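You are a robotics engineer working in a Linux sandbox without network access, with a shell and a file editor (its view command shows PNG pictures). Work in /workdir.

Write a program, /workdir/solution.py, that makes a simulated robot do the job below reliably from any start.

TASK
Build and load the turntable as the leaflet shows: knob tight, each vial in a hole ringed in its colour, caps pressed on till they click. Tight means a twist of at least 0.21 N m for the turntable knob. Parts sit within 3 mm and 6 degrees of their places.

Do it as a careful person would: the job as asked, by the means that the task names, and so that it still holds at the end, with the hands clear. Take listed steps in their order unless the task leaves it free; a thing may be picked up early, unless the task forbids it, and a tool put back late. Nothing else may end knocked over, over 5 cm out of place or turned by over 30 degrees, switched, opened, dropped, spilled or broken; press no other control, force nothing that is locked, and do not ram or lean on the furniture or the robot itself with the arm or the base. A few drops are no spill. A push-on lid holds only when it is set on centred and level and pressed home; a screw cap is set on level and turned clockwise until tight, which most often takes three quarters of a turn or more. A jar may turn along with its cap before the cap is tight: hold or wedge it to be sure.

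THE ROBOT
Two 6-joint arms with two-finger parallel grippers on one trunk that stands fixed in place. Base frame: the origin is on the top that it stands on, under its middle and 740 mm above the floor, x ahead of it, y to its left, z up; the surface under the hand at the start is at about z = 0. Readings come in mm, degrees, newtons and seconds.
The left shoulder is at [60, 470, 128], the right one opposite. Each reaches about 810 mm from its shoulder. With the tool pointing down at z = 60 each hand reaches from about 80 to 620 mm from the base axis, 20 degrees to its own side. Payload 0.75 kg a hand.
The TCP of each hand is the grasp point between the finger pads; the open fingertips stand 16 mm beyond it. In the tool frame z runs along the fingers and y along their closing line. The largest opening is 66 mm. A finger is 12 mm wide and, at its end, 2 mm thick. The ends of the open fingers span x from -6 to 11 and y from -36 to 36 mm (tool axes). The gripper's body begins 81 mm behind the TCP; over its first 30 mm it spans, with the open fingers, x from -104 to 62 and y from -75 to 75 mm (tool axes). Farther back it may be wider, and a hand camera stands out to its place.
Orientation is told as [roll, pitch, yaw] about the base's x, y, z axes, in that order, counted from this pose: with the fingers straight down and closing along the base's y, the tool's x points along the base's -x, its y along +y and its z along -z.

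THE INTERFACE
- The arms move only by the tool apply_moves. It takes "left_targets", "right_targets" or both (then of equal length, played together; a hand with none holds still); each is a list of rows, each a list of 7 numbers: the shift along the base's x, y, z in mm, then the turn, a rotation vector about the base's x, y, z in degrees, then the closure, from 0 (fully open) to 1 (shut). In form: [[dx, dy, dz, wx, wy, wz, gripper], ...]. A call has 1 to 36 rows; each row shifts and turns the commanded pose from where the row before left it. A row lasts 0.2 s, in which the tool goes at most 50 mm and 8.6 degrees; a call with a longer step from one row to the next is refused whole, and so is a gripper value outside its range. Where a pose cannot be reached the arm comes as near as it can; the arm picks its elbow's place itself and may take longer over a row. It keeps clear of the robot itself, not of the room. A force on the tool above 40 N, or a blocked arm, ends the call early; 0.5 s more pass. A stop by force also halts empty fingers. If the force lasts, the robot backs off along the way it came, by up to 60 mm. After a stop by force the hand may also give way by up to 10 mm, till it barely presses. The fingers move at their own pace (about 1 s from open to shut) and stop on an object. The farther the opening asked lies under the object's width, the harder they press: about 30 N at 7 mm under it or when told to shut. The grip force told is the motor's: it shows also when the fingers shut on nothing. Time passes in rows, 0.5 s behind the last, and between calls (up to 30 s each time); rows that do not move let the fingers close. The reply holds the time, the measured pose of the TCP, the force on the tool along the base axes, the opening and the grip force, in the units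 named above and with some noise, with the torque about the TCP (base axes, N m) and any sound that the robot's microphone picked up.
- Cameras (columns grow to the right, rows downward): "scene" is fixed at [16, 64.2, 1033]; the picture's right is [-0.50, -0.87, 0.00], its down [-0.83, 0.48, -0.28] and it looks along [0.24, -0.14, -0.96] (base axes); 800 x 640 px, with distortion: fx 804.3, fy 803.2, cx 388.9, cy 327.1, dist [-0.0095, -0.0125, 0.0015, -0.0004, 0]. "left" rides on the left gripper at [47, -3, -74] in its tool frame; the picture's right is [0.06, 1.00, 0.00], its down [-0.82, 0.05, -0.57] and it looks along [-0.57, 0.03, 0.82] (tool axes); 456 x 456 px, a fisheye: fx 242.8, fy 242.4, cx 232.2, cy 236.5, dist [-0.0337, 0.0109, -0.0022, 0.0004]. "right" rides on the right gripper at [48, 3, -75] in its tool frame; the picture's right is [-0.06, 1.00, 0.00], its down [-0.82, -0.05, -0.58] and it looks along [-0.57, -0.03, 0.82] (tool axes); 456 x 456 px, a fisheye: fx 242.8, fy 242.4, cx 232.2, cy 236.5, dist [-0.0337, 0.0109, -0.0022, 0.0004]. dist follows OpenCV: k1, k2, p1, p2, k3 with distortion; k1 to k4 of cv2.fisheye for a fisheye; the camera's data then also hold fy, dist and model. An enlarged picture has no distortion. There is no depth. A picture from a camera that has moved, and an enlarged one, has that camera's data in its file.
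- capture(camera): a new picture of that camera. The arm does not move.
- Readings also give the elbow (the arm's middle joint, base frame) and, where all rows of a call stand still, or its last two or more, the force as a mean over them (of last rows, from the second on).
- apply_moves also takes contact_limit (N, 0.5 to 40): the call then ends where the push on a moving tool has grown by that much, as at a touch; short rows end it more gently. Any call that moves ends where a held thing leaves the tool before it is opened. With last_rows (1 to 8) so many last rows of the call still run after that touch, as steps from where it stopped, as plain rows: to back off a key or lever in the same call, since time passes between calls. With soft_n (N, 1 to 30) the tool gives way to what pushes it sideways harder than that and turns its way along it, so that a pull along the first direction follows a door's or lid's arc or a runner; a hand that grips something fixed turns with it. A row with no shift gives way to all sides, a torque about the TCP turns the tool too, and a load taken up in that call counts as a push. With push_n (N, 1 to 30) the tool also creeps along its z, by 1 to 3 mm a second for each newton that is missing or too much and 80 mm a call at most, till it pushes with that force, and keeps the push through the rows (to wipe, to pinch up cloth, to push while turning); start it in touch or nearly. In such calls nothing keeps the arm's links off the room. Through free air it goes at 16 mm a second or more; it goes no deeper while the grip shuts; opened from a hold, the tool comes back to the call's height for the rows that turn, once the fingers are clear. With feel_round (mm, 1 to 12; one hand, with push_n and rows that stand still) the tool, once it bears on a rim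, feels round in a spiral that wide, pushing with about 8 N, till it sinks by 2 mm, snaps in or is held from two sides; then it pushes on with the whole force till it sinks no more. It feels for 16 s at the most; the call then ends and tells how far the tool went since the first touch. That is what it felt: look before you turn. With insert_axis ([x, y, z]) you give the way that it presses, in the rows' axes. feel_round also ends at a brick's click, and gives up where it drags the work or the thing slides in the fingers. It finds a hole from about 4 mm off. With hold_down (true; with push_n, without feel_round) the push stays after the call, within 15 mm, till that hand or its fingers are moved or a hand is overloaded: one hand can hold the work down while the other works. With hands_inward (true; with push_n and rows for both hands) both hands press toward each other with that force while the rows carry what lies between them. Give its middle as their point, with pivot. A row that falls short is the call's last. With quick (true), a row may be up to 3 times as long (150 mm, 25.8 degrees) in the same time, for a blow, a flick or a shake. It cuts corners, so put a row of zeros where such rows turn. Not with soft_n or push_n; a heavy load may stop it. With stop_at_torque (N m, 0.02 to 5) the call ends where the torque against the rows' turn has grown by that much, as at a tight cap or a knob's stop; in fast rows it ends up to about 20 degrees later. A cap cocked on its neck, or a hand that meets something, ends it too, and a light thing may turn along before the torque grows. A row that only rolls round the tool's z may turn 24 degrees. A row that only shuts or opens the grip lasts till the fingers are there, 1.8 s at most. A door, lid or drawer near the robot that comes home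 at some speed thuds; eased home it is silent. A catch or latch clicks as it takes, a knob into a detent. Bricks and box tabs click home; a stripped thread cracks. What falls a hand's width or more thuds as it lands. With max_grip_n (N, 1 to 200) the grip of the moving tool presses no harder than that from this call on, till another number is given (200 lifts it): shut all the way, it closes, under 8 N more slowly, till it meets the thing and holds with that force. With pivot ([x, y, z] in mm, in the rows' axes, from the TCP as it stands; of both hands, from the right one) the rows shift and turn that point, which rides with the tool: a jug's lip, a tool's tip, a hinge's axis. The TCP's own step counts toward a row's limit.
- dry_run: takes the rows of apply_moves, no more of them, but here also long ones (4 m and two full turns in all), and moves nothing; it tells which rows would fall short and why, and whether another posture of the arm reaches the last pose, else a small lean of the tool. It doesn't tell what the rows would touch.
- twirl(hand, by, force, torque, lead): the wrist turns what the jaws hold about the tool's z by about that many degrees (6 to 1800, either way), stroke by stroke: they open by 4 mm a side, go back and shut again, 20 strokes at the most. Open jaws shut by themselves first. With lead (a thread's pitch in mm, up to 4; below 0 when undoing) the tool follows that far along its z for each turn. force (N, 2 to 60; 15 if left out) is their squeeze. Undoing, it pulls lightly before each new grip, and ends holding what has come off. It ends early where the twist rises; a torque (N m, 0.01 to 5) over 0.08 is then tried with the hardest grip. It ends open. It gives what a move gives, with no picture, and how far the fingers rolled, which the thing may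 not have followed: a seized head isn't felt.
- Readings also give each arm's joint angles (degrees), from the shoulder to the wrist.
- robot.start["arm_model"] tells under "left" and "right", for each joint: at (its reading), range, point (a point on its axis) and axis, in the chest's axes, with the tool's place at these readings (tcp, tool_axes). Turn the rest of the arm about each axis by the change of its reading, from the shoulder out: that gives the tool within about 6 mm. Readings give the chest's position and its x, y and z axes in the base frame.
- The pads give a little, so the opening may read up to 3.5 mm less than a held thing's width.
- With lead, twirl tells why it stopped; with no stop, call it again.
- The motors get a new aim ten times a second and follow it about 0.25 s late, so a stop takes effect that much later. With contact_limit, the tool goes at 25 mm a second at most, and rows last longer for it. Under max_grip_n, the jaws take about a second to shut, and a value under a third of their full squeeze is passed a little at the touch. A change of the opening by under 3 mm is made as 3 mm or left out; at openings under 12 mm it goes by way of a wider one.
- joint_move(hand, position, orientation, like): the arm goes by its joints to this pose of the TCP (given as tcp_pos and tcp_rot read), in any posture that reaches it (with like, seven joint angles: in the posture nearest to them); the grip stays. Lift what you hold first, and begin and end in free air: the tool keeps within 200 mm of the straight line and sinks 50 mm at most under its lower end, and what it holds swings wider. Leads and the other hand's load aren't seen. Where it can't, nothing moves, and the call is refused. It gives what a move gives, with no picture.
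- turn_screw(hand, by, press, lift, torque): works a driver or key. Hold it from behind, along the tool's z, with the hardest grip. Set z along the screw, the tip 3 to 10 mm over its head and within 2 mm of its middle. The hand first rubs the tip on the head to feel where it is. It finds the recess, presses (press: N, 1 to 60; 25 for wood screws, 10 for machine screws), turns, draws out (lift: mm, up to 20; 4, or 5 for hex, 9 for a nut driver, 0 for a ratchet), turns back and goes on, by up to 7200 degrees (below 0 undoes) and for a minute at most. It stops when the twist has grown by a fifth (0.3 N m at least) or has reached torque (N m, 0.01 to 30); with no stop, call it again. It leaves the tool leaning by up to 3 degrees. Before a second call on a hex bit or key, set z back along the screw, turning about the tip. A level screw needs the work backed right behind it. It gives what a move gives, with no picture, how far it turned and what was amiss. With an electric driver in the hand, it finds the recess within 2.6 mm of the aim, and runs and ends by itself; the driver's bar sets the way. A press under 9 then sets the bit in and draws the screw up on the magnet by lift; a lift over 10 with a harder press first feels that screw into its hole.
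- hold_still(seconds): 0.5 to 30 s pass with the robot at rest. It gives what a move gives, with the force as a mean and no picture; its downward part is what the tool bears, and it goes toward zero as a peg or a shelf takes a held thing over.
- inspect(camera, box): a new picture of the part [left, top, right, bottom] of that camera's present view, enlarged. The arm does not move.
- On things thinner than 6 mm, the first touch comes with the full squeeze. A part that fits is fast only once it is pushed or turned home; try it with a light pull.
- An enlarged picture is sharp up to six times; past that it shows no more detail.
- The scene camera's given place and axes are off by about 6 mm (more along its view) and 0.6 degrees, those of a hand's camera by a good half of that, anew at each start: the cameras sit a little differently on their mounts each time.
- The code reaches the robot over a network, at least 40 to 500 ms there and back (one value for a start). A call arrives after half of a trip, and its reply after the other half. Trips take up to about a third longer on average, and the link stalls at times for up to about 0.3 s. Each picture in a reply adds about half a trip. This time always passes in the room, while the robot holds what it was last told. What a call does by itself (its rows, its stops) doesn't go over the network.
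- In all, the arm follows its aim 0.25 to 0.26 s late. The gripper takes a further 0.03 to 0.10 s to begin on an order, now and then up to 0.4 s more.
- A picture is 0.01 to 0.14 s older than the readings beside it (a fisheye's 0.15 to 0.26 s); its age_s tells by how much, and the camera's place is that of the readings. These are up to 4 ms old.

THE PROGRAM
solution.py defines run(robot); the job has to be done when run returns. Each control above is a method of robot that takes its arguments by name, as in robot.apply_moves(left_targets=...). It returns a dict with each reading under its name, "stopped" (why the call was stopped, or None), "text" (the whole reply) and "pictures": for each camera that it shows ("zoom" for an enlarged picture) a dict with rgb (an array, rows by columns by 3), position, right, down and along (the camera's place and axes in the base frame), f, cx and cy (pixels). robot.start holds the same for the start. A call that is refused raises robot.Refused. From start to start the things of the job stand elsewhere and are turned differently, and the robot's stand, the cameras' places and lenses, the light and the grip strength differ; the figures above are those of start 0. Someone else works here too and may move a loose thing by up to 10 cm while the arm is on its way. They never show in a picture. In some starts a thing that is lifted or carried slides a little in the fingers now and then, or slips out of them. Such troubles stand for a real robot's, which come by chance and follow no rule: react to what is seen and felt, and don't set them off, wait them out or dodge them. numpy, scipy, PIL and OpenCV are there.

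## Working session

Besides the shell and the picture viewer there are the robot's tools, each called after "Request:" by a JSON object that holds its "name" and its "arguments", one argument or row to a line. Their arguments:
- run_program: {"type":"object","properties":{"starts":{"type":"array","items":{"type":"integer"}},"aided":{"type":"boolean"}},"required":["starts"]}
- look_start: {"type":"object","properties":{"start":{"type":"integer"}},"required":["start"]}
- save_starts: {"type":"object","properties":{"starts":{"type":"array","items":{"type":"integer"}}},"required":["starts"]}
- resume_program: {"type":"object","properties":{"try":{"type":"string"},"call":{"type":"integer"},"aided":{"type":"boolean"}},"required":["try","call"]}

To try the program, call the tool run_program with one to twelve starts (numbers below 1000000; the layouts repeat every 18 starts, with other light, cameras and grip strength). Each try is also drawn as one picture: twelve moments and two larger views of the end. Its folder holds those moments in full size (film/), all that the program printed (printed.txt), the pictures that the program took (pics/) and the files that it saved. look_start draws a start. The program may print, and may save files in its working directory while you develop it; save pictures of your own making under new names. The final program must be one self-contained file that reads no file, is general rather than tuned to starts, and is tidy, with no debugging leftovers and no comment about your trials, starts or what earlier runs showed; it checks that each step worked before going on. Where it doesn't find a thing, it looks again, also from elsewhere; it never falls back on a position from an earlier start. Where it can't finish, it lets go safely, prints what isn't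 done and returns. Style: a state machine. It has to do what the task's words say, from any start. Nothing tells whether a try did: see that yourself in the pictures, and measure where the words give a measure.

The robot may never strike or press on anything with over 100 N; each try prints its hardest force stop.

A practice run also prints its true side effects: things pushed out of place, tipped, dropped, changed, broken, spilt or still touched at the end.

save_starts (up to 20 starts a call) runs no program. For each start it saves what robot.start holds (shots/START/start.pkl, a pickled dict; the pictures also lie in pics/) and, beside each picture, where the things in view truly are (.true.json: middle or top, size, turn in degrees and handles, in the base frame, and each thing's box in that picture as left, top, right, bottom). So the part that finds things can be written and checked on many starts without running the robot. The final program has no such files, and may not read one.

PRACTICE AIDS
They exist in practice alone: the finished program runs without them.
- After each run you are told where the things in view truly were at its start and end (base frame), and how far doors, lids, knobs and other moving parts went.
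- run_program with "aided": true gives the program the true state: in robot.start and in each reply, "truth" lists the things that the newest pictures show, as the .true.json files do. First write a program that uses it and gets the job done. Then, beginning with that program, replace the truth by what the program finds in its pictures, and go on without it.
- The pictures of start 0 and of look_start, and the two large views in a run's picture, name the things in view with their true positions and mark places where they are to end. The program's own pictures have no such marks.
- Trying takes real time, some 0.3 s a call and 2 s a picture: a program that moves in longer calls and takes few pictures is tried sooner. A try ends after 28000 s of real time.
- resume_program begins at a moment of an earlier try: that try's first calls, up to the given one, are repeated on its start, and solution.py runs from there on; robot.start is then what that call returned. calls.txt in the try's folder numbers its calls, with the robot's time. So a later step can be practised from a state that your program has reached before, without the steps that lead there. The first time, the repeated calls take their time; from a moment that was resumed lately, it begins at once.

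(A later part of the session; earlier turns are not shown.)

```bash
cd /workdir; ls; wc -l src/*; cat src/a_head.py src/b_vision.py
```

```text
bak
dev
mont.py
pics
runs
shots
solution.py
src
start0
v
  143 src/a_head.py
  548 src/b_vision.py
   60 src/c_chain.py
  227 src/d_arm.py
  182 src/e_world.py
  124 src/f_plan.py
  141 src/g_survey.py
  290 src/h_skills.py
  292 src/i_job.py
 2007 total
"""Build and load the turntable as the leaflet shows.

Order of work: three spacers on the pins, the hole plate (arrow over arrow), the
knob, six vials in the rings of their colour, six caps.  Lengths are in mm and
angles in radians, in the base frame, unless a name says otherwise.
"""
import itertools
import re
from copy import copy
from dataclasses import dataclass
from functools import cached_property

import cv2
import numpy as np
from scipy.spatial.transform import Rotation

DEG = np.pi / 180
EYE = np.eye(3)
UP = EYE[2]
DOWN = np.diag([-1.0, 1.0, -1.0])       # tool axes with the fingers straight down

# The parts, each in its own frame: origin under its middle, x toward its red arrow.
DISC_R = 82.0
BASE_TOP, PIN_TOP, SPINDLE_TOP = 24.0, 48.0, 69.0
PIN_CIRCLE, PIN_ANGLES = 34.0, (70 * DEG, 180 * DEG, 290 * DEG)
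PLATE_SEAT, PLATE_THICK, HUB_TOP = 40.0, 4.0, 18.0
HOLE_CIRCLE, HOLE_R, RING_R = 62.0, 11.05, 16.1
CAP_SEAT = 60.7
LEAFLET_SLOPE, LEAFLET_HALF, LEAFLET_TOP = 60 * DEG, 213.0, 265.0
VIALS = ('blue', 'green', 'orange')
RADIUS = dict(spacer=7.0, knob=15.5, cap=10.0, plate=15.5, **dict.fromkeys(VIALS, 10.25))
HEIGHT = dict(spacer=16.0, knob=16.0, cap=12.7, plate=HUB_TOP, **dict.fromkeys(VIALS, 45.0))

UPRIGHT, LYING, INVERTED = range(3)     # how a part rests, in quarter turns

# A colour is told by a weighted sum of red, green and blue; hues are in degrees.
TINT = dict(blue=(-.7, -.3, 1), green=(-.6, 1, -.4), orange=(1, 0, -1), spacer=(.6, .4, -1),
            knob=(-1, .5, .5), red=(1, -.5, -.5), light=(.33, .34, .33), dark=(-.33, -.34, -.33),
            plain=(0, 0, 0))
HUES = dict(red=(-20, 13), orange=(13, 34), spacer=(34, 62), green=(100, 160), knob=(160, 197),
            blue=(197, 240))

TIP = 16.0                              # the fingertips stand this far beyond the TCP
FULL_GAP = 66.0


# ---------------------------------------------------------------- geometry

def rot(vector):
    return cv2.Rodrigues(np.asarray(vector, float))[0]


def rot_vector(matrix):
    return Rotation.from_matrix(matrix).as_rotvec()


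def rot_z(angle):
    return rot(UP * angle)


def nearest_rotation(matrix):
    u, _, vt = np.linalg.svd(matrix)
    return u @ vt


def wrap(angle):
    return (angle + np.pi) % (2 * np.pi) - np.pi


def norm(vector):
    return np.linalg.norm(vector, axis=-1)


def polar(radius, angle, z=0.0):
    return np.stack(np.broadcast_arrays(radius * np.cos(angle), radius * np.sin(angle), z), -1)


def around(count):
    return np.arange(count) * 2 * np.pi / count


def flat(vector, z=0.0):
    return np.array([vector[0], vector[1], z], float)


def swing(source, target):
    """The smallest rotation that turns one unit vector onto another."""
    axis = np.cross(source, target)
    return rot(axis / (norm(axis) + 1e-12) * np.arctan2(norm(axis), source @ target))


class Pose:
    """A place p and axes R.  `a @ b` chains poses, `a(points)` maps points."""

    def __init__(self, p=(0, 0, 0), R=EYE):
        self.p, self.R = np.array(p, float), np.array(R, float)

    def __matmul__(self, other):
        return Pose(self(other.p), self.R @ other.R)

    def __call__(self, points):
        return np.asarray(points, float) @ self.R.T + self.p

    @property
    def inv(self):
        return Pose(-self.p @ self.R, self.R.T)

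    @property
    def yaw(self):
        return np.arctan2(self.R[1, 0] - self.R[0, 1], self.R[0, 0] + self.R[1, 1])

    @property
    def tilt(self):
        return np.arccos(np.clip(self.R[2, 2], -1, 1))

    def shifted(self, shift):
        return Pose(self.p + shift, self.R)

    def raised(self, height):
        return self.shifted(UP * height)

    def levelled(self, z):
        return Pose(flat(self.p, z), rot_z(self.yaw))


def middle_height(kind, posture):
    return RADIUS[kind] if posture == LYING else HEIGHT[kind] / 2


def resting(kind, posture):
    """A part's pose over the spot under its middle; on its side, its top points along x."""
    axes = rot([0, posture * np.pi / 2, 0])
    return Pose(UP * middle_height(kind, posture) - axes[:, 2] * HEIGHT[kind] / 2, axes)


def pin_place(index):
    return polar(PIN_CIRCLE, PIN_ANGLES[index], BASE_TOP)


def hole_place(index):
    return polar(HOLE_CIRCLE, index * np.pi / 4, PLATE_THICK)


# ---------------------------------------------------------------- pictures

# Corners of one finger in the tool frame, y counted outward from its pad.
FINGER = np.array([[7.9, 0, 16], [7.9, 1.5, 16], [-2.4, 0, 16], [-2.4, 1.5, 16], [21, 0, -36], [21, 19, -36],
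                   [-13, 0, -55], [-13, 22, -55], [29, 0, -45], [29, 22, -45], [29, 0, -66], [29, 24, -66]])


class View:
    """A picture, white-balanced, with the pose of its camera."""

    def __init__(self, picture):
        self.camera = self.told = Pose(picture['position'], nearest_rotation(
            np.array([picture['right'], picture['down'], picture['along']], float).T))
        self.focal = np.array([picture['f'], picture.get('fy', picture['f'])], float)
        self.middle = np.array([picture['cx'], picture['cy']], float)
        self.model, self.dist = picture.get('model'), picture.get('dist')
        image = cv2.GaussianBlur(np.asarray(picture['rgb'], np.float32), (0, 0), .7)
        self.size = np.array(image.shape[1::-1])
        self.clear = np.ones(image.shape[:2], np.uint8)
        self.clear[[0, 1, -2, -1]] = self.clear[:, [0, 1, -2, -1]] = 0
        if self.model == 'fisheye':
            pixels = np.dstack(np.meshgrid(*map(np.arange, self.size)))
            self.clear[norm((pixels - self.middle) / self.focal) > 1.02] = 0
        sample = image[::3, ::3].reshape(-1, 3)
        sample = sample[sample.mean(1) > .5 * np.percentile(sample.mean(1), 90)] + 1
        gain = np.ones(3, np.float32)
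        for spread in (.45, .25, .15):
            colour = sample * gain
            grey = sample[np.ptp(colour, axis=1) < spread * colour.max(1)]
            if len(grey) > 200:
                gain = 1 / np.median(grey / grey.mean(1, keepdims=True), axis=0)
        self.gain, self.image, self.level = gain, image * gain, np.median(sample)

    @cached_property
    def edginess(self):
        return cv2.GaussianBlur(np.float32(steepness(self.image, 1.2).clip(0, .04)), (0, 0), 1)

    def copy(self):
        twin = copy(self)
        twin.clear = self.clear.copy()
        return twin

    def balance(self, gain):
        self.gain, self.image = gain, self.image * (gain / self.gain)

    def pixel(self, points):
        x = self.camera.inv(points)
        if self.model == 'fisheye':
            radius = norm(x[..., :2]) + 1e-9
            angle = np.arctan2(radius, x[..., 2])
            plane = x[..., :2] * (angle * np.polyval([*self.dist[::-1], 1], angle ** 2) / radius)[..., None]
        else:
            plane = x[..., :2] / np.maximum(x[..., 2:], 1e-3)
            if self.model == 'radial':
                square = (plane ** 2).sum(-1, keepdims=True).clip(0, 1)
                plane = plane * (1 + square * (self.dist[0] + square * self.dist[1]))
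        return np.clip(plane * self.focal + self.middle, -9000, 9000)

    def ray(self, pixel):
        plane = (np.asarray(pixel, float) - self.middle) / self.focal
        if self.model == 'fisheye':
            angle = radius = norm(plane) + 1e-9
            for _ in range(5):
                angle = radius / np.polyval([*self.dist[::-1], 1], angle ** 2)
            plane = plane * (np.tan(angle) / radius)[..., None]
        x = np.concatenate([plane, np.ones_like(plane[..., :1])], -1)
        return x / norm(x)[..., None] @ self.camera.R.T

    def ground(self, pixel, z):
        """Where the sight line through a pixel meets the level z."""
        ray = self.ray(pixel)
        return self.camera.p + ray * ((z - self.camera.p[2]) / np.minimum(ray[..., 2], -1e-3))[..., None]

    def scale(self, point):
        """Pixels per mm at a point."""
        step = np.cross(point - self.camera.p, self.camera.R[:, 1])
        return norm(self.pixel(point + step / norm(step)) - self.pixel(point))

    def sample(self, pixels, image=None):
        image = self.image if image is None else image
        grid = np.asarray(pixels, np.float32)
        values = cv2.remap(image, grid.reshape(-1, grid.shape[-2], 2), None, cv2.INTER_LINEAR)
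        return values.reshape(grid.shape[:-1] + image.shape[2:])

    def shows(self, points):
        return self.sample(self.pixel(np.atleast_2d(points)), self.clear) > 0

    def silhouette(self, points):
        """Mask of the convex body that the points span."""
        points = np.asarray(points, float)
        if self.model == 'fisheye' and len(points) < 20:
            share = np.linspace(0, 1, 6)[:, None, None, None]
            points = (points[:, None] * share + points[None] * (1 - share)).reshape(-1, 3)
        points = points[self.camera.inv(points)[:, 2] > 3]
        mask = np.zeros_like(self.clear)
        if len(points) > 2:
            cv2.fillConvexPoly(mask, cv2.convexHull(np.int32(self.pixel(points) * 8)), 1, shift=3)
        return mask

    def hide(self, points, margin=2):
        kernel = np.ones((2 * margin + 1,) * 2, np.uint8)
        self.clear[cv2.dilate(self.silhouette(points), kernel) > 0] = 0

    def hide_fingers(self, tool, gap):
        for side in (-1, 1):
            corners = tool((FINGER + [0, gap / 2, 0]) * [1, side, 1])
            self.hide(corners[:8])
            self.hide(corners[4:])
        self.hide(tool([[x, y, z] for x in (-100, 0) for y in (-75, 75) for z in (-72, -80)]))

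    def chart(self, middle, half, step, z):
        """The picture laid out on the level z (rows along x): colours, mask, points."""
        span = np.arange(-half, half + step / 2, step)
        points = flat(middle, z) + np.stack(np.broadcast_arrays(span[:, None], span[None], 0.0), -1)
        pixels = self.pixel(points)
        return self.sample(pixels), self.sample(pixels, self.clear) > 0, points


def hue_and_saturation(colours):
    colours = np.asarray(colours, np.float32)
    hue = cv2.cvtColor(colours.reshape(-1, 1, 3), cv2.COLOR_RGB2HSV)[:, 0, 0].reshape(colours.shape[:-1])
    return (hue + 60) % 360 - 60, np.ptp(colours, axis=-1) / (colours.max(-1) + 25)


def has_colour(colours, name, least=.22):
    hue, saturation = hue_and_saturation(colours)
    return (hue >= HUES[name][0]) & (hue < HUES[name][1]) & (saturation > least)


# ---------------------------------------------------------------- shapes
# A shape maps the camera's place (in the part's frame) to rows of edge samples:
# point, tangent, direction in which the tint falls off, tint.

def edges(points, tangents, outward, tint):
    return np.hstack(np.broadcast_arrays(points, tangents, outward, np.array(TINT[tint], float)))


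def circle(radius, z, tint, angles, middle=(0, 0, 0)):
    return edges(polar(radius, angles, z) + flat(middle), polar(1, angles + np.pi / 2), polar(1, angles), tint)


def facing(eye, width, count):
    """Angles of an arc that faces the eye."""
    return np.arctan2(eye[1], eye[0]) + np.linspace(-width, width, count)


def flanks(radius, low, high, tint, eye, count=10):
    """The two straight edges of a cylinder's outline."""
    if norm(eye[:2]) < 1.3 * radius:
        return np.zeros((0, 12))
    angles = np.repeat(facing(eye, np.arccos(radius / norm(eye[:2])), 2), count)
    heights = np.tile(np.linspace(low, high, count), 2)
    return edges(polar(radius, angles, heights), UP, polar(1, angles), tint)


def outline(profile, tint, eye, count):
    """The curved edges of the outline of a convex turned body; profile: (radius, z), from the top down."""
    corners = np.array([(0, profile[0][1]), *profile, (0, profile[-1][1])], float)
    normals = np.diff(corners, axis=0)[:, ::-1] * [-1, 1]
    normals /= norm(normals)[:, None]
    sight = np.c_[polar(1, around(count)) @ eye, np.full(count, eye[2])]
    shown = ((sight[:, None] - corners[1:]) * normals).sum(2) > 0
    index, face = np.nonzero(shown[:, :-1] != shown[:, 1:])
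    angles, (radius, z), (out, up) = around(count)[index], corners[face + 1].T, (normals[face] + normals[face + 1]).T
    return edges(polar(radius, angles, z), polar(1, angles + np.pi / 2), polar(out, angles, up), tint)


def end_circle(radius, z, tint, eye, count):
    """A circle on the top of a part, or under its foot (z = 0), if the eye sees that end."""
    shown = (eye[2] - z if z else -eye[2]) > .15 * norm(eye)
    return circle(radius, z, tint, around(count))[:count * shown]


def arrow(start, end, half_width):
    corners = np.array([[start[0], -half_width, start[1]], [end, 0, start[1]], [start[0], half_width, start[1]]])
    rows = []
    for a, b in zip(corners, np.roll(corners, -1, 0)):
        along = (b - a) / norm(b - a)
        rows.append(edges(a + np.linspace(.25, .75, 6)[:, None] * (b - a), along, np.cross(along, UP), 'red'))
    return np.vstack(rows)


def base_rim(eye):
    return outline([(80.2, BASE_TOP), (81.75, BASE_TOP - 1.6), (81.75, BASE_TOP - 6.4)], 'dark', eye, 128)


def base_shape(eye):
    rim = base_rim(eye)
    rim[:, :2] *= np.tile([1.0028, .9995, .9984, .9995], 32)[:, None]       # the rim has 32 corners
    return np.vstack([rim, arrow((72.0, BASE_TOP), 80.3, 6.0)])


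def plate_shape(colours, blanks=True):
    rows = [arrow((34.0, PLATE_THICK), 42.0, 6.0)]
    for index, colour in enumerate(colours):
        if colour or blanks:
            radius = RING_R if colour else HOLE_R
            rows.append(circle(radius, PLATE_THICK, colour or 'dark', around(32), hole_place(index)))
    rows = np.vstack(rows)
    return lambda eye: rows


def spacer_shape(eye):
    return np.vstack([outline([(7, 16), (7, 0)], 'spacer', eye, 48), flanks(7, 2, 14, 'spacer', eye, 8),
                      end_circle(3.5, 16, 'dark', eye, 24), end_circle(3.5, 0, 'dark', eye, 24)])


def knob_shape(eye):
    return np.vstack([outline([(15.3, 16), (15.75, 15.2), (15.75, 5)], 'knob', eye, 40),
                      end_circle(4.3, 16, 'dark', eye, 40), end_circle(9, 0, 'plain', eye, 40)])


def cap_shape(eye):
    return circle(4.55, HEIGHT['cap'], 'red', around(40))


def vial_shape(colour):
    def shape(eye):
        low, high = around(48)[polar(1, around(48)) @ eye > 10.25], facing(eye, 1.2, 16)
        return np.vstack([edges(polar(10.25, low, 13.5), polar(1, low + np.pi / 2), -UP, colour),
                          edges(polar(7.7, high, 36), polar(1, high + np.pi / 2), polar(-.6, high, 1), colour),
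                          flanks(10.3, 15, 30, colour, eye)])
    return shape


def corner_shape(side):
    """A lower corner of the leaflet; side: 1 for the left one, -1 for the right."""
    run, slope = np.linspace(8, 170, 28)[:, None], np.array([np.cos(LEAFLET_SLOPE), 0, np.sin(LEAFLET_SLOPE)])
< truncated lines 394-421 >
...tward @ pose.R.T, tints])
    return shape


def body(kind, pose, low=0.0, high=None, radius=None):
    """Points on the two rims of a part, or of a slice of it."""
    heights = np.array([[low], [HEIGHT[kind] if high is None else high]])
    return pose(polar(radius or RADIUS[kind], around(16), heights).reshape(-1, 3))


# ---------------------------------------------------------------- fitting

@dataclass
class Fit:
    pose: Pose
    share: float        # of the edge samples in view, the share that found its edge
    count: int          # edge samples in view
    firmness: np.ndarray = None     # inverse covariance of the pose's shifts and turns


def find_edges(view, rows, pose, reach):
    """For each edge sample: the pixel of the best edge near it, its normal, seen?, found?"""
    points = pose(rows[:, :3])
    pixels = view.pixel(points)
    along = view.pixel(points + .05 * rows[:, 3:6] @ pose.R.T) - pixels
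    outward = view.pixel(points + .05 * rows[:, 6:9] @ pose.R.T) - pixels
    along /= norm(along)[:, None] + 1e-12
    normals = along[:, ::-1] * [1, -1]
    normals *= np.where((normals * outward).sum(1) < 0, -1, 1)[:, None]
    steps = np.arange(-np.ceil(reach) - 1.5, np.ceil(reach) + 1.6, .5)
    line = pixels[:, None] + steps[:, None] * normals[:, None]
    colours = sum(view.sample(line + k * along[:, None]) for k in (-1, 0, 1)) / 3
    clear = view.sample(line, view.clear) > 0
    change = colours[:, :-4] - colours[:, 4:]
    tinted = np.where(rows[:, 9:].any(1)[:, None], 4 * (change * rows[:, None, 9:]).sum(2), np.inf)
    fall = np.minimum(.58 * norm(change), tinted) * (clear[:, :-4] & clear[:, 4:])
    steps = steps[2:-2]
    best = (fall * np.exp(-.4 * (steps / reach) ** 2))[:, 1:-1].argmax(1) + 1
    index = np.arange(len(rows))
    before, peak, after = (fall[index, best + k] for k in (-1, 0, 1))
    offset = steps[best] + .5 * np.clip(.5 * (before - after) / np.minimum(before - 2 * peak + after, -1e-6), -1, 1)
    seen = clear[:, clear.shape[1] // 2]
    brightness = colours[index, best + 2].max(1)
    found = seen & (peak > .045 * brightness + 2.5) & (peak >= .98 * np.maximum(before, after))
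    return pixels + offset[:, None] * normals, normals, seen, found


def fit_shape(view, shape, guess, spread, reach, axes=EYE):
    """Fit a shape to the edges in a view.

    spread: how far the pose may lie from the guess (3 shifts, 3 turns in degrees, along
    `axes`).  reach: how far (mm) from the guess the first search for edges goes.
    """
    weight = 1 / (np.array(spread, float) * [1, 1, 1, DEG, DEG, DEG]) ** 2
    scale = view.scale(guess.p)
    finest = max(1.5, .5 * scale)
    reaches = [finest] * 2
    while reaches[0] < reach * scale:
        reaches.insert(0, reaches[0] * 1.5)
    pose = guess
    for reach in reaches:
        rows = shape(pose.inv(view.camera.p))
        targets, normals, seen, found = find_edges(view, rows, pose, reach)
        if found.sum() < 6:
            return Fit(pose, 0.0, int(seen.sum()))
        for width in (.6, .4, .3):
            points = pose(rows[found, :3])
            pixels = view.pixel(points)
            miss = ((targets[found] - pixels) * normals[found]).sum(1)
            slope = np.stack([((view.pixel(points + .01 * axis) - pixels) * normals[found]).sum(1) / .01
                              for axis in EYE], 1)
            jacobian = np.hstack([slope @ axes, np.cross(points - pose.p, slope) @ axes])
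            trust = 1 / (1 + (miss / (width * reach)) ** 2) ** 2 / (.4 * reach) ** 2
            drift = np.r_[(pose.p - guess.p) @ axes, rot_vector(pose.R @ guess.R.T) @ axes]
            step = np.linalg.solve(jacobian.T * trust @ jacobian + np.diag(weight),
                                   jacobian.T @ (trust * miss) - weight * drift)
            pose = Pose(pose.p + axes @ step[:3], rot(axes @ step[3:]) @ pose.R)
    share = (np.abs(miss) < .6 * finest).sum() / max(seen.sum(), 1)
    return Fit(pose, share, int(seen.sum()), jacobian.T * trust @ jacobian)


# ---------------------------------------------------------------- finding the two discs

def disc_peaks(values, mask, step, inner, outer, count=3):
    """Chart cells where the mean of the values in one ring most exceeds that in another."""
    span = np.arange(-int(outer[1] / step), int(outer[1] / step) + 1) * step
    distance = np.hypot(span[:, None], span[None])
    mask = mask.astype(np.float32)
    means, shares = [], []
    for low, high in (inner, outer):
        kernel = ((distance >= low) & (distance < high)).astype(np.float32)
        total, share = (cv2.filter2D(a, -1, kernel / kernel.sum(), borderType=cv2.BORDER_CONSTANT)
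                        for a in (values.astype(np.float32) * mask, mask))
        means.append(total / (share + 1e-3))
        shares.append(share)
    score = (means[0] - means[1]) * (shares[0] > .6) * (shares[1] > .45)
    for _ in range(count):
        cell = np.unravel_index(score.argmax(), score.shape)
        if score[cell] <= 0:
            return
        yield cell
        cv2.circle(score, (int(cell[1]), int(cell[0])), int(25 / step), 0, -1)


def arrow_angle(view, pose, radius, z):
    """Direction of the red arrow on a disc, in the disc's frame; None if none shows."""
    angles = around(360)
    points = pose(polar(radius + np.array([[-1.5], [0], [1.5]]), angles, z))
    red = (has_colour(view.sample(view.pixel(points)), 'red', .3) & view.shows(points)).sum(0)
    near = sum(np.roll(red, k) for k in range(-5, 6))
    if near.max() < 6:
        return None
    peak = angles[near.argmax()]
    offsets = wrap(angles - peak)
    return peak + np.average(offsets, weights=red * (np.abs(offsets) < 12 * DEG))


def search_base(view, middle, half, slack):
    """The base anywhere within `half` of a point; slack: the camera's doubt in degrees."""
    colours, mask, points = view.chart(middle, half + 100, 3.0, BASE_TOP)
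    dark = -np.log(colours.max(2) + 20)
    for cell in disc_peaks(dark, mask, 3.0, (50, 78), (88, 104)):
        spread = [20, 20, 3 * slack, slack, slack, .01]
        fit = fit_shape(view, base_rim, Pose(flat(points[cell])), spread, 14)
        angle = arrow_angle(view, fit.pose, 75, BASE_TOP) if fit.share > .7 and fit.count > 65 else None
        if angle is not None:
            fit = fit_shape(view, base_shape, fit.pose @ Pose(R=rot_z(angle)), [20, 20, 20, 9, 9, 5], 1.5)
            if fit.share > .7:
                return fit
    return None


def ring_colours(view, pose):
    """The colour of the ring round each of the eight holes (None for none), or None if unsure."""
    names = []
    for index in range(8):
        points = pose(hole_place(index) + polar(14, around(24)))
        colours = view.sample(view.pixel(points))[view.shows(points)]
        if len(colours) < 8:
            return None
        votes = {name: has_colour(colours, name, .16).mean() for name in VIALS}
        best = max(votes, key=votes.get)
        names.append(best if votes[best] > .4 else None)
    return names


def search_plate(view, middle, half, slack, z=0.0, colours=None):
    """The plate anywhere within `half` of a point: (fit, ring colours) or None."""
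    chart, mask, points = view.chart(middle, half + 100, 2.0, z + PLATE_THICK)
    tinted = sum(has_colour(chart, name) for name in VIALS)
    rings = np.array([hole_place(index) + polar(14, around(10)) for index in range(8)]).reshape(-1, 3)
    turns = np.array([rings @ rot_z(angle).T for angle in around(72)[:9]])
    shifts = np.array(list(itertools.product(np.arange(-9, 10, 3.0), np.arange(-9, 10, 3.0), [0])))
    vivid = cv2.GaussianBlur(np.float32(sum(has_colour(view.image, name) for name in VIALS)), (0, 0), 1)
    spread = [20, 20, 3 * slack, slack, slack, 10]
    for cell in disc_peaks(tinted, mask, 2.0, (46, 78), (84, 100)):
        places = flat(points[cell], z) + shifts
        score = view.sample(view.pixel(places[:, None, None] + turns), vivid).mean(2)
        place, turn = np.unravel_index(score.argmax(), score.shape)
        pose = Pose(places[place], rot_z(turn * 5 * DEG))
        for reach in (5, 2.5):
            names = ring_colours(view, pose)
            if names and sum(map(bool, names)) > 3:
                pose = fit_shape(view, lambda eye: plate_shape(names)(eye)[18:], pose, spread, reach).pose
        angle = arrow_angle(view, pose, 37, PLATE_THICK)
        if angle is None:
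            continue
        pose = pose @ Pose(R=rot_z(round(angle / (np.pi / 4)) * np.pi / 4))
        names = colours or ring_colours(view, pose)
        if names and sorted(filter(None, names)) == sorted(VIALS * 2):
            fit = fit_shape(view, plate_shape(names), pose, [20, 20, 20, 9, 9, 5], 2.5)
            if fit.share > .6 and fit.count > 130:
                return fit, names
    return None


# ---------------------------------------------------------------- finding everything else

def search_leaflet(view, base):
    """The middle of the leaflet's lower edge, x pointing behind it: the nearest long straight edge."""
    depth, width = np.arange(96, 350, 2.0), np.arange(-480, 481, 5.0)
    grid = np.stack(np.broadcast_arrays(depth[:, None], width[None], 0.0), -1)
    found = []
    for angle in np.radians(np.arange(-20, 20.1, .5)):
        frame = Pose(flat(base), rot_z(angle))
        pixels = view.pixel(frame(grid))
        grey, clear = np.log(view.sample(pixels).mean(2) + 10), view.sample(pixels, view.clear)
        step = cv2.blur((grey[2:] - grey[:-2]) * clear[2:] * clear[:-2], (3, 1))
        support = np.maximum(*(cv2.blur(np.float32(sign * step > .035), (84, 1), borderType=cv2.BORDER_CONSTANT)
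                               for sign in (1, -1)))
        found.append((np.sort(support.max(1))[-4:].sum(), frame, support))
    _, frame, support = max(found, key=lambda entry: entry[0])
    rows = np.flatnonzero(support.max(1) > .6)
    if not len(rows):
        return None
    row = rows[0] + support[rows[0]:rows[0] + 3].max(1).argmax()
    return frame @ Pose([depth[row + 1], width[support[row] > support[row].max() - .02].mean(), 0])


# The coloured piece of each small part: colour, from z, to z, radius.
MARKS = dict(spacer=('spacer', 0, 16, 7), knob=('knob', 3, 16, 15.5), cap=('red', 12.7, 12.7, 4.55),
             **{colour: (colour, 12, 29, 10.25) for colour in VIALS})


def blobs(mask):
    """The convex masks of the patches in a mask, with their middles."""
    for contour in cv2.findContours(mask, cv2.RETR_EXTERNAL, cv2.CHAIN_APPROX_SIMPLE)[0]:
        hull = cv2.convexHull(contour)
        moments = cv2.moments(hull)
        if moments['m00'] >= 8:
            middle = np.array([moments['m10'], moments['m01']]) / moments['m00']
            yield cv2.fillConvexPoly(np.zeros_like(mask), hull, 1), middle


def colour_mask(view, colour):
    return np.uint8(has_colour(view.image, colour, .26)) & view.clear


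def steepness(image, blur):
    """The relative change of a picture's colour per pixel."""
    return norm(norm(np.stack(np.gradient(np.log(cv2.GaussianBlur(image, (0, 0), blur) + 20), axis=(0, 1)), -1)))


def grey_mask(view):
    """The sharp edges of things that are neither coloured nor dark."""
    slope = steepness(view.image, .8)
    other = (hue_and_saturation(view.image)[1] > .3) | (view.image.max(2) < .4 * view.level) | (view.clear == 0)
    sharp = np.uint8(slope > max(.055, 4 * np.median(slope))) & ~cv2.dilate(np.uint8(other), np.ones((7, 7)))
    return cv2.morphologyEx(sharp, cv2.MORPH_CLOSE, np.ones((5, 5)))


def search_parts(view, kind):
    """Parts of one kind that stand upright on the bare table: (pose, likeness)."""
    colour, low, high, radius = MARKS[kind]
    for patch, middle in blobs(colour_mask(view, colour)):
        pose = Pose(flat(view.ground(middle, (low + high) / 2)))
        if view.scale(pose.p) < .6 or view.ray(middle)[2] > -.25:
            continue
        model = view.silhouette(body(kind, pose, low, high, radius))
        overlap = (patch & model).sum() / max((patch | model).sum(), 1)
        if overlap < .4 or patch.sum() > 1.35 * model.sum() or (model & view.clear).sum() < .97 * model.sum():
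            continue
        fit = fit_shape(view, SHAPES[kind], pose, [5, 5, .1, .01, .01, .01], 3)
        whole = view.silhouette(body(kind, fit.pose))
        border = cv2.dilate(whole, np.ones((13, 13))) - cv2.dilate(whole, np.ones((7, 7)))
        colours = view.image[(border & view.clear) > 0]
        bare = (hue_and_saturation(colours)[1] < .16) & (colours.max(1) > .5 * view.level)
        if fit.share > .35 and len(bare) and bare.mean() > .55:
            yield fit.pose, (overlap + fit.share) / 2 * bare.mean()


def search_hints(view, kind):
    """The pixels of patches that may be a part of one kind, however it lies."""
    colour, low, high, radius = MARKS[kind]
    sizes = [(colour_mask(view, colour), radius * max(2 * radius, high - low) * 2)]
    for mask, area in sizes + [(grey_mask(view), 330)] * (kind == 'cap'):
        for patch, middle in blobs(mask):
            scale = view.scale(view.ground(middle, 10))
            if scale > .7 and view.ray(middle)[2] < -.45 and .3 < patch.sum() / scale ** 2 / area < 2.6:
                yield middle


def fit_resting(view, kind, posture, spot):
    """Fit a part that rests some millimetres from a spot."""
    shape, spread = resting_shape(kind, posture), [5, 5, .8, .01, .01, 15 if posture == LYING else .01]
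    shifts = np.array(list(itertools.product(range(-9, 10), range(-9, 10), [0])))
    points = spot(shape(spot.inv(view.camera.p))[:, :3])
    shift = shifts[view.sample(view.pixel(points + shifts[:, None]), view.edginess).mean(1).argmax()]
    return max(fit_shape(view, shape, spot, spread, 4), fit_shape(view, shape, spot.shifted(shift), spread, 1.2),
               key=lambda fit: fit.share)


def recognise(view, kind, point, level):
    """How the part that shows at a point rests on a level: (fit of the spot under it, posture)."""
    ways = [(UPRIGHT, 0)] + [(INVERTED, 0)] * (kind != 'spacer')
    ways += [(LYING, yaw) for yaw in around(20)[:10 if kind == 'spacer' else 20]]
    fits = []
    for posture, yaw in ways:
        spot = flat(view.ground(view.pixel(point), level + middle_height(kind, posture)), level)
        fits.append((fit_resting(view, kind, posture, Pose(spot, rot_z(yaw))), posture))
    return max(fits, key=lambda entry: entry[0].share * min(1, entry[0].count / 40))


def search_wood(view):
    """Points on the vial rack, or on anything else that is large and wooden."""
    colours, mask, points = view.chart(view.camera.p, 240, 4.0, 18.0)
    wood = cv2.morphologyEx(np.uint8(has_colour(colours, 'spacer') & mask), cv2.MORPH_CLOSE, np.ones((3, 3)))
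    contours = [cv2.convexHull(c) for c in cv2.findContours(wood, cv2.RETR_EXTERNAL, cv2.CHAIN_APPROX_SIMPLE)[0]
                if cv2.contourArea(c) > 130]
    wood = cv2.erode(cv2.drawContours(np.zeros_like(wood), contours, -1, 1, -1), np.ones((3, 3)))
    return points[wood > 0]
```

```bash
cd /workdir; sed -n 245,285p src/b_vision.py; cat src/c_chain.py src/d_arm.py
```

```text
        rows += [flanks(15.75, 6, 14, 'knob', eye, 6)]
    elif kind in VIALS:
        rows += [flanks(10, 3, 11, 'plain', eye, 6), flanks(7.3, 38, 44, 'plain', eye, 6)]
    return np.vstack(rows)


def resting_shape(kind, posture):
    pose = resting(kind, posture)

    def shape(eye):
        points, tangents, outward, tints = np.hsplit(whole_shape(kind, pose.inv(eye)), 4)
        return np.hstack([pose(points), tangents @ pose.R.T, outward @ pose.R.T, tints])
    return shape


def body(kind, pose, low=0.0, high=None, radius=None):
    """Points on the two rims of a part, or of a slice of it."""
    heights = np.array([[low], [HEIGHT[kind] if high is None else high]])
    return pose(polar(radius or RADIUS[kind], around(16), heights).reshape(-1, 3))


# ---------------------------------------------------------------- fitting

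@dataclass
class Fit:
    pose: Pose
    share: float        # of the edge samples in view, the share that found its edge
    count: int          # edge samples in view
    firmness: np.ndarray = None     # inverse covariance of the pose's shifts and turns


def find_edges(view, rows, pose, reach):
    """For each edge sample: the pixel of the best edge near it, its normal, seen?, found?"""
    points = pose(rows[:, :3])
    pixels = view.pixel(points)
    along = view.pixel(points + .05 * rows[:, 3:6] @ pose.R.T) - pixels
    outward = view.pixel(points + .05 * rows[:, 6:9] @ pose.R.T) - pixels
    along /= norm(along)[:, None] + 1e-12
    normals = along[:, ::-1] * [1, -1]
    normals *= np.where((normals * outward).sum(1) < 0, -1, 1)[:, None]
    steps = np.arange(-np.ceil(reach) - 1.5, np.ceil(reach) + 1.6, .5)
# ---------------------------------------------------------------- the arms' geometry

JOINTS = [0, 1, 3, 4, 5, 6]             # the readings that belong to real joints


def turn_between(axis, source, target):
    """The angle about an axis that takes one vector round to another."""
    return np.arctan2(axis @ np.cross(source, target), source @ target - (axis @ source) * (axis @ target))


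class Chain:
    """The nominal kinematics of one arm, which has a spherical wrist."""

    def __init__(self, start, side):
        model = start['arm_model'][side]
        chest = Pose(start['chest position'], nearest_rotation(np.transpose(start['chest axes'])))
        self.at = np.radians(model['at'])[JOINTS]
        self.low, self.high = np.radians(model['range'])[JOINTS].T
        self.points = chest(model['point'])[JOINTS]
        axes = np.array(model['axis'])[JOINTS] @ chest.R.T
        self.axes = axes / norm(axes)[:, None]
        self.home = chest @ Pose(model['tcp'], nearest_rotation(np.transpose(model['tool_axes'])))
        self.shoulder = self.points[1]
        self.clockwise = np.sign(self.axes[5] @ self.home.R[:, 2])      # the last joint's sense, seen from behind

    def links(self, q):
        """The tool's pose, and each joint's axis and a point on it."""
        moved, axes, points = Pose(), [], []
        for axis, point, angle in zip(self.axes, self.points, q - self.at):
            axes.append(moved.R @ axis)
            points.append(moved(point))
            turn = rot(axis * angle)
            moved = moved @ Pose(point - turn @ point, turn)
        return moved @ self.home, np.array(axes), np.array(points)

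    def pose(self, q):
        return self.links(q)[0]

    def jacobian(self, q, point):
        _, axes, points = self.links(q)
        return np.hstack([np.cross(axes, point - points), axes]).T

    def joints(self, pose):
        """The joint angles for a tool pose, elbow up; they may lie outside the joints' ranges."""
        axes, moved = self.axes, pose @ self.home.inv
        upper, fore = self.points[2] - self.shoulder, self.points[4] - self.points[2]
        wrist = moved(self.points[4]) - self.shoulder
        change = np.zeros(6)
        change[0] = turn_between(axes[0], upper + fore, wrist)
        bend = (wrist @ wrist - upper @ upper - fore @ fore) / (2 * norm(upper) * norm(fore))
        change[2] = np.arccos(np.clip(bend, -1, 1)) - turn_between(axes[2], upper, fore)
        turned, elbow = rot(axes[0] * change[0]), rot(axes[2] * change[2])
        change[1] = turn_between(axes[1], upper + elbow @ fore, turned.T @ wrist)
        rest = (turned @ rot(axes[1] * change[1]) @ elbow).T @ moved.R
        roll = rest @ axes[5]
        change[4] = np.arccos(np.clip(axes[3] @ roll, -1, 1)) - turn_between(axes[4], axes[3], axes[5])
        pitched = rot(axes[4] * change[4])
        change[3] = turn_between(axes[3], pitched @ axes[5], roll)
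        change[5] = turn_between(axes[5], axes[4], (rot(axes[3] * change[3]) @ pitched).T @ rest @ axes[4])
        return wrap(self.at + change)
# ---------------------------------------------------------------- moving and looking

# How far each joint's aim lies beyond its reading once it has moved backward or forward;
# for the shoulder this changes with the arm's outreach (per mm).
LAG = np.radians([[-.08, .26, -.85, -.15, -.17, -.15], [.08, .30, -.1, .2, .17, .17]])
SHOULDER_LAG = np.radians([-.0043, -.0014])
STRAIGHT_ARM = 596.0                    # longest distance asked for from shoulder to wrist


class Arm:
    """One arm.  Poses are true ones: the joint readings corrected by the calibration."""

    def __init__(self, robot, side):
        self.robot, self.side = robot, side
        self.chain = Chain(robot.start, side)
        self.offsets = np.zeros(6)
        self.lag = LAG.mean(0)
        self.closure, self.clicked = 0.0, False
        self.read(robot.start)
        self.told_mount = self.mount = self.tool.inv @ View(robot.start['pictures'][side]).told

    def read(self, reply):
        def value(name):
            return np.array(reply[f'{self.side}_{name}'], float)
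        axes = Rotation.from_euler('xyz', value('tcp_rot'), degrees=True).as_matrix() @ DOWN
        self.reading = Pose(value('tcp_pos'), axes)
        self.q = self.chain.joints(self.reading)
        self.force, self.torque = value('contact_force'), value('wrist_torque')
        self.gap, self.squeeze = float(value('finger_gap')), float(value('grasp_force'))
        self.stopped = reply['stopped'] or ('out of reach' if 'out of reach' in reply['text'] else '')
        self.heard = str(reply.get('heard', ''))
        self.clicked |= bool(re.search('click|snap', self.heard))

    @property
    def tool(self):
        return self.pose(self.q)

    def pose(self, q):
        return self.chain.pose(q + self.offsets)

    def joints(self, tool):
        return self.chain.joints(tool) - self.offsets

    def reaches(self, tool, margin=3 * DEG):
        wrist = (tool @ self.chain.home.inv)(self.chain.points[4])
        if norm(wrist - self.chain.shoulder) > STRAIGHT_ARM:
            return False
        q = self.joints(tool)
        return bool((q > self.chain.low + margin).all() and (q < self.chain.high - margin).all() and q[4] > 12 * DEG)

    def heading(self, point):
        """The direction from the shoulder to a point."""
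        return np.arctan2(*(point - self.chain.shoulder)[1::-1])

    def view(self, picture):
        camera = self.tool @ self.mount
        view = View(picture)
        view.camera = Pose(camera.p, camera.R @ (self.reading @ self.told_mount).R.T @ view.told.R)
        view.hide_fingers(self.tool, self.gap)
        return view

    def look(self):
        return self.view(self.robot.capture(camera=self.side)['pictures'][self.side])

    def zoom(self, wide, point, size):
        """An enlarged view of `size` mm round a point; `wide` is a full view from this pose."""
        half = np.clip(size / 2 * wide.scale(point), 38, 150)
        middle = np.clip(wide.pixel(point), half, wide.size - half)
        box = [int(v) for v in np.r_[middle - half, middle + half]]
        view = self.view(self.robot.inspect(camera=self.side, box=box)['pictures']['zoom'])
        view.balance(wide.gain)
        return view

    def lags(self, q):
        lags = LAG.copy()
        lags[:, 1] += SHOULDER_LAG * norm((self.chain.pose(q)([0, 0, -150]) - self.chain.shoulder)[:2])
        return lags

    def rows(self, path, stride):
        """Rows that lead through the joint angles of a path in spite of friction, and the lag after them."""
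        q, lag, rows = self.q, self.lag, []
        for target in path:
            start = q + lag
            lag = np.where(np.abs(target - q) > .02 * DEG, np.choose(target > q, self.lags(target)), lag)
            q, count = target, 1
            while True:
                poses = [self.chain.pose(a) for a in np.linspace(start, q + lag, count + 1)]
                steps = np.array([np.r_[b.p - a.p, rot_vector(b.R @ a.R.T) / DEG] for a, b in zip(poses, poses[1:])])
                excess = max(norm(steps[:, :3]).max() / stride, norm(steps[:, 3:]).max() / 8.4)
                if excess <= 1 and norm(q + lag - start) < 30 * DEG * count:
                    break
                count = max(count + 1, int(count * excess))
            rows += [[*map(float, step), self.closure] for step in steps]
        return rows, lag

    def play(self, rows, **options):
        """Play rows: the number of those that were begun."""
        for first in range(0, len(rows), 36):
            self.read(self.robot.apply_moves(**{self.side + '_targets': rows[first:first + 36]}, **options))
            if self.stopped:
                row = re.search(r'row (\d+)', self.stopped)
                return first + (int(row[1]) if row else 1)
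        return len(rows)

    def rest(self, count):
        return [[0.0] * 6 + [self.closure]] * count

    def follow(self, path, stride=45.0, rest=3, **options):
        """Move through a list of joint angles.  False if the move was stopped."""
        aim = self.chain.pose(self.q + self.lag)
        rows, self.lag = self.rows(path, stride)
        played = rows[:self.play(rows + self.rest(rest), **options)]
        if "on the row's line" in self.stopped:
            for row in np.array(played):
                aim = Pose(aim.p + row[:3], rot(row[3:6] * DEG) @ aim.R)
            way = row[:3] / (norm(row[:3]) + 1e-9)
            aim = aim.shifted(way * (way @ (self.reading.p - aim.p)))
            self.lag = np.clip(self.chain.joints(aim) - self.q, -2 * DEG, 2 * DEG)
        elif self.stopped:
            self.lag = np.zeros(6)
        return not self.stopped

    def line(self, target, start=None):
        """The joint angles along a straight line to a tool pose."""
        start = start or self.tool
        turn = rot_vector(target.R @ start.R.T)
        shares = np.linspace(0, 1, 2 + int(norm(target.p - start.p) / 20))[1:]
        return [self.joints(Pose(start.p + s * (target.p - start.p), rot(s * turn) @ start.R)) for s in shares]

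    def relax(self, weight=0.0):
        """Aim the joints at the middle of their play, so that the arm does not creep; the shoulder `weight` lower."""
        lag = self.lags(self.q).mean(0) + [0, weight, 0, 0, 0, 0]
        a, b = self.chain.pose(self.q + self.lag), self.chain.pose(self.q + lag)
        self.play([[*map(float, np.r_[b.p - a.p, rot_vector(b.R @ a.R.T) / DEG]), self.closure]])
        self.lag = lag

    def roll(self, angle, step=8 * DEG, **options):
        """Turn the last joint to an angle; a larger one is clockwise as seen from behind the hand."""
        angle *= self.chain.clockwise
        angles = np.linspace(self.q[5], angle, 2 + int(abs(angle - self.q[5]) / step))[1:]
        return self.follow([np.r_[self.q[:5], a] for a in angles], rest=1, **options)

    def press(self, push, rows, touching=False, **options):
        """Play rows while pushing down.  Once in touch, aim against the way the arm bends, lest the hand wander."""
        bend = self.chain.jacobian(self.q, self.reading([0, 0, TIP]))[:3, 1:5]
        axis = bend @ bend[2] if touching else UP
        self.play(rows, push_n=push, insert_axis=(-axis / norm(axis)).tolist(), **options)
        self.lag = np.zeros(6) if self.stopped else self.lags(self.q).mean(0) + [0, DEG, 0, 0, 0, 0]

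    def grip(self, gap, **options):
        self.closure = float(np.clip(1 - gap / FULL_GAP, 0, 1))
        self.play(self.rest(1), **options)


# ---------------------------------------------------------------- calibration

@dataclass
class Sighting:
    arm: Arm
    q: np.ndarray
    disc: str
    seen: Pose              # the disc in the camera's frame
    weight: np.ndarray      # turns the error of its pose into units of the expected error


class Calibration:
    """Finds the arms' joint offsets and camera mounts from views of the two level discs."""

    DOUBT = np.r_[np.radians([.5, .5, .5, 2.5, 2.5, 2.5]), 3.5, 3.5, 3.5, np.radians([.3, .3, .3])]
    NOISE = np.r_[.3, .3, .4, np.radians([.15, .15, .15])]

    def __init__(self, arms):
        self.arms, self.sightings, self.discs = arms, [], {}
        self.values = np.zeros((len(arms), 12))

    def add(self, arm, view, disc, fit):
        depth = np.r_[fit.pose.p - view.camera.p, 0, 0, 0] * (.006 if disc == 'base' else .002)
        covariance = 4 * np.linalg.inv(fit.firmness + 1e-6 * np.eye(6)) + np.diag(self.NOISE ** 2) + np.outer(depth, depth)
        weight = np.linalg.inv(np.linalg.cholesky(covariance))
        self.sightings.append(Sighting(arm, arm.q, disc, view.camera.inv @ fit.pose, weight))

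    def count(self, arm):
        return sum(s.arm is arm for s in self.sightings)

    def mount(self, arm, values):
        return Pose(arm.told_mount.p + values[6:9], rot(values[9:]) @ arm.told_mount.R)

    def solve(self, moves):
        """Fit, given the sightings before which their disc was moved: cost, values, disc poses."""
        values, places, keys = self.values.copy(), {}, []
        for index, sighting in enumerate(self.sightings):
            keys.append((sighting.disc, sum(m <= index for m in moves if self.sightings[m].disc == sighting.disc)))
        order = sorted(set(keys))
        for _ in range(4):
            jacobian = [np.eye(values.size, values.size + 3 * len(order)) / np.tile(self.DOUBT, len(values))[:, None]]
            errors = [(values / self.DOUBT).ravel()]
            for sighting, key in zip(self.sightings, keys):
                arm, which = sighting.arm, self.arms.index(sighting.arm)
                q = sighting.q + values[which, :6]
                tool = arm.chain.pose(q)
                camera = tool @ self.mount(arm, values[which])
                disc = camera @ sighting.seen
                place = places.setdefault(key, disc.levelled(0))
                block = np.zeros((6, jacobian[0].shape[1]))
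                block[:, 12 * which:12 * which + 12] = np.hstack([
                    arm.chain.jacobian(q, disc.p), np.vstack([tool.R, 0 * EYE]),
                    np.vstack([np.cross(tool.R.T, disc.p - camera.p).T, tool.R])])
                block[[0, 1, 5], values.size + 3 * order.index(key) + np.arange(3)] = -1
                jacobian.append(sighting.weight @ block)
                errors.append(sighting.weight @ np.r_[disc.p - place.p, rot_vector(disc.R @ place.R.T)])
            jacobian, errors = np.vstack(jacobian), np.concatenate(errors)
            step = np.linalg.lstsq(jacobian, -errors, rcond=None)[0]
            values += step[:values.size].reshape(values.shape)
            for key, (x, y, turn) in zip(order, step[values.size:].reshape(-1, 3)):
                places[key] = Pose(places[key].p + [x, y, 0], rot_z(turn) @ places[key].R)
        return errors @ errors, values, {key[0]: places[key] for key in order}

    def update(self):
        """Apply the best fit; where it is poor, allow that a disc was moved between two views."""
        moves, best = [], self.solve([])
        while best[0] > 50 + 8 * len(self.sightings) and len(moves) < min(4, len(self.sightings) - 1):
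            trials = {m: self.solve(moves + [m]) for m in range(1, len(self.sightings)) if m not in moves}
            moves.append(min(trials, key=lambda m: trials[m][0]))
            best = trials[moves[-1]]
        self.cost, self.values, self.discs = best
        for arm, values in zip(self.arms, self.values):
            arm.offsets, arm.mount = values[:6], self.mount(arm, values)
```

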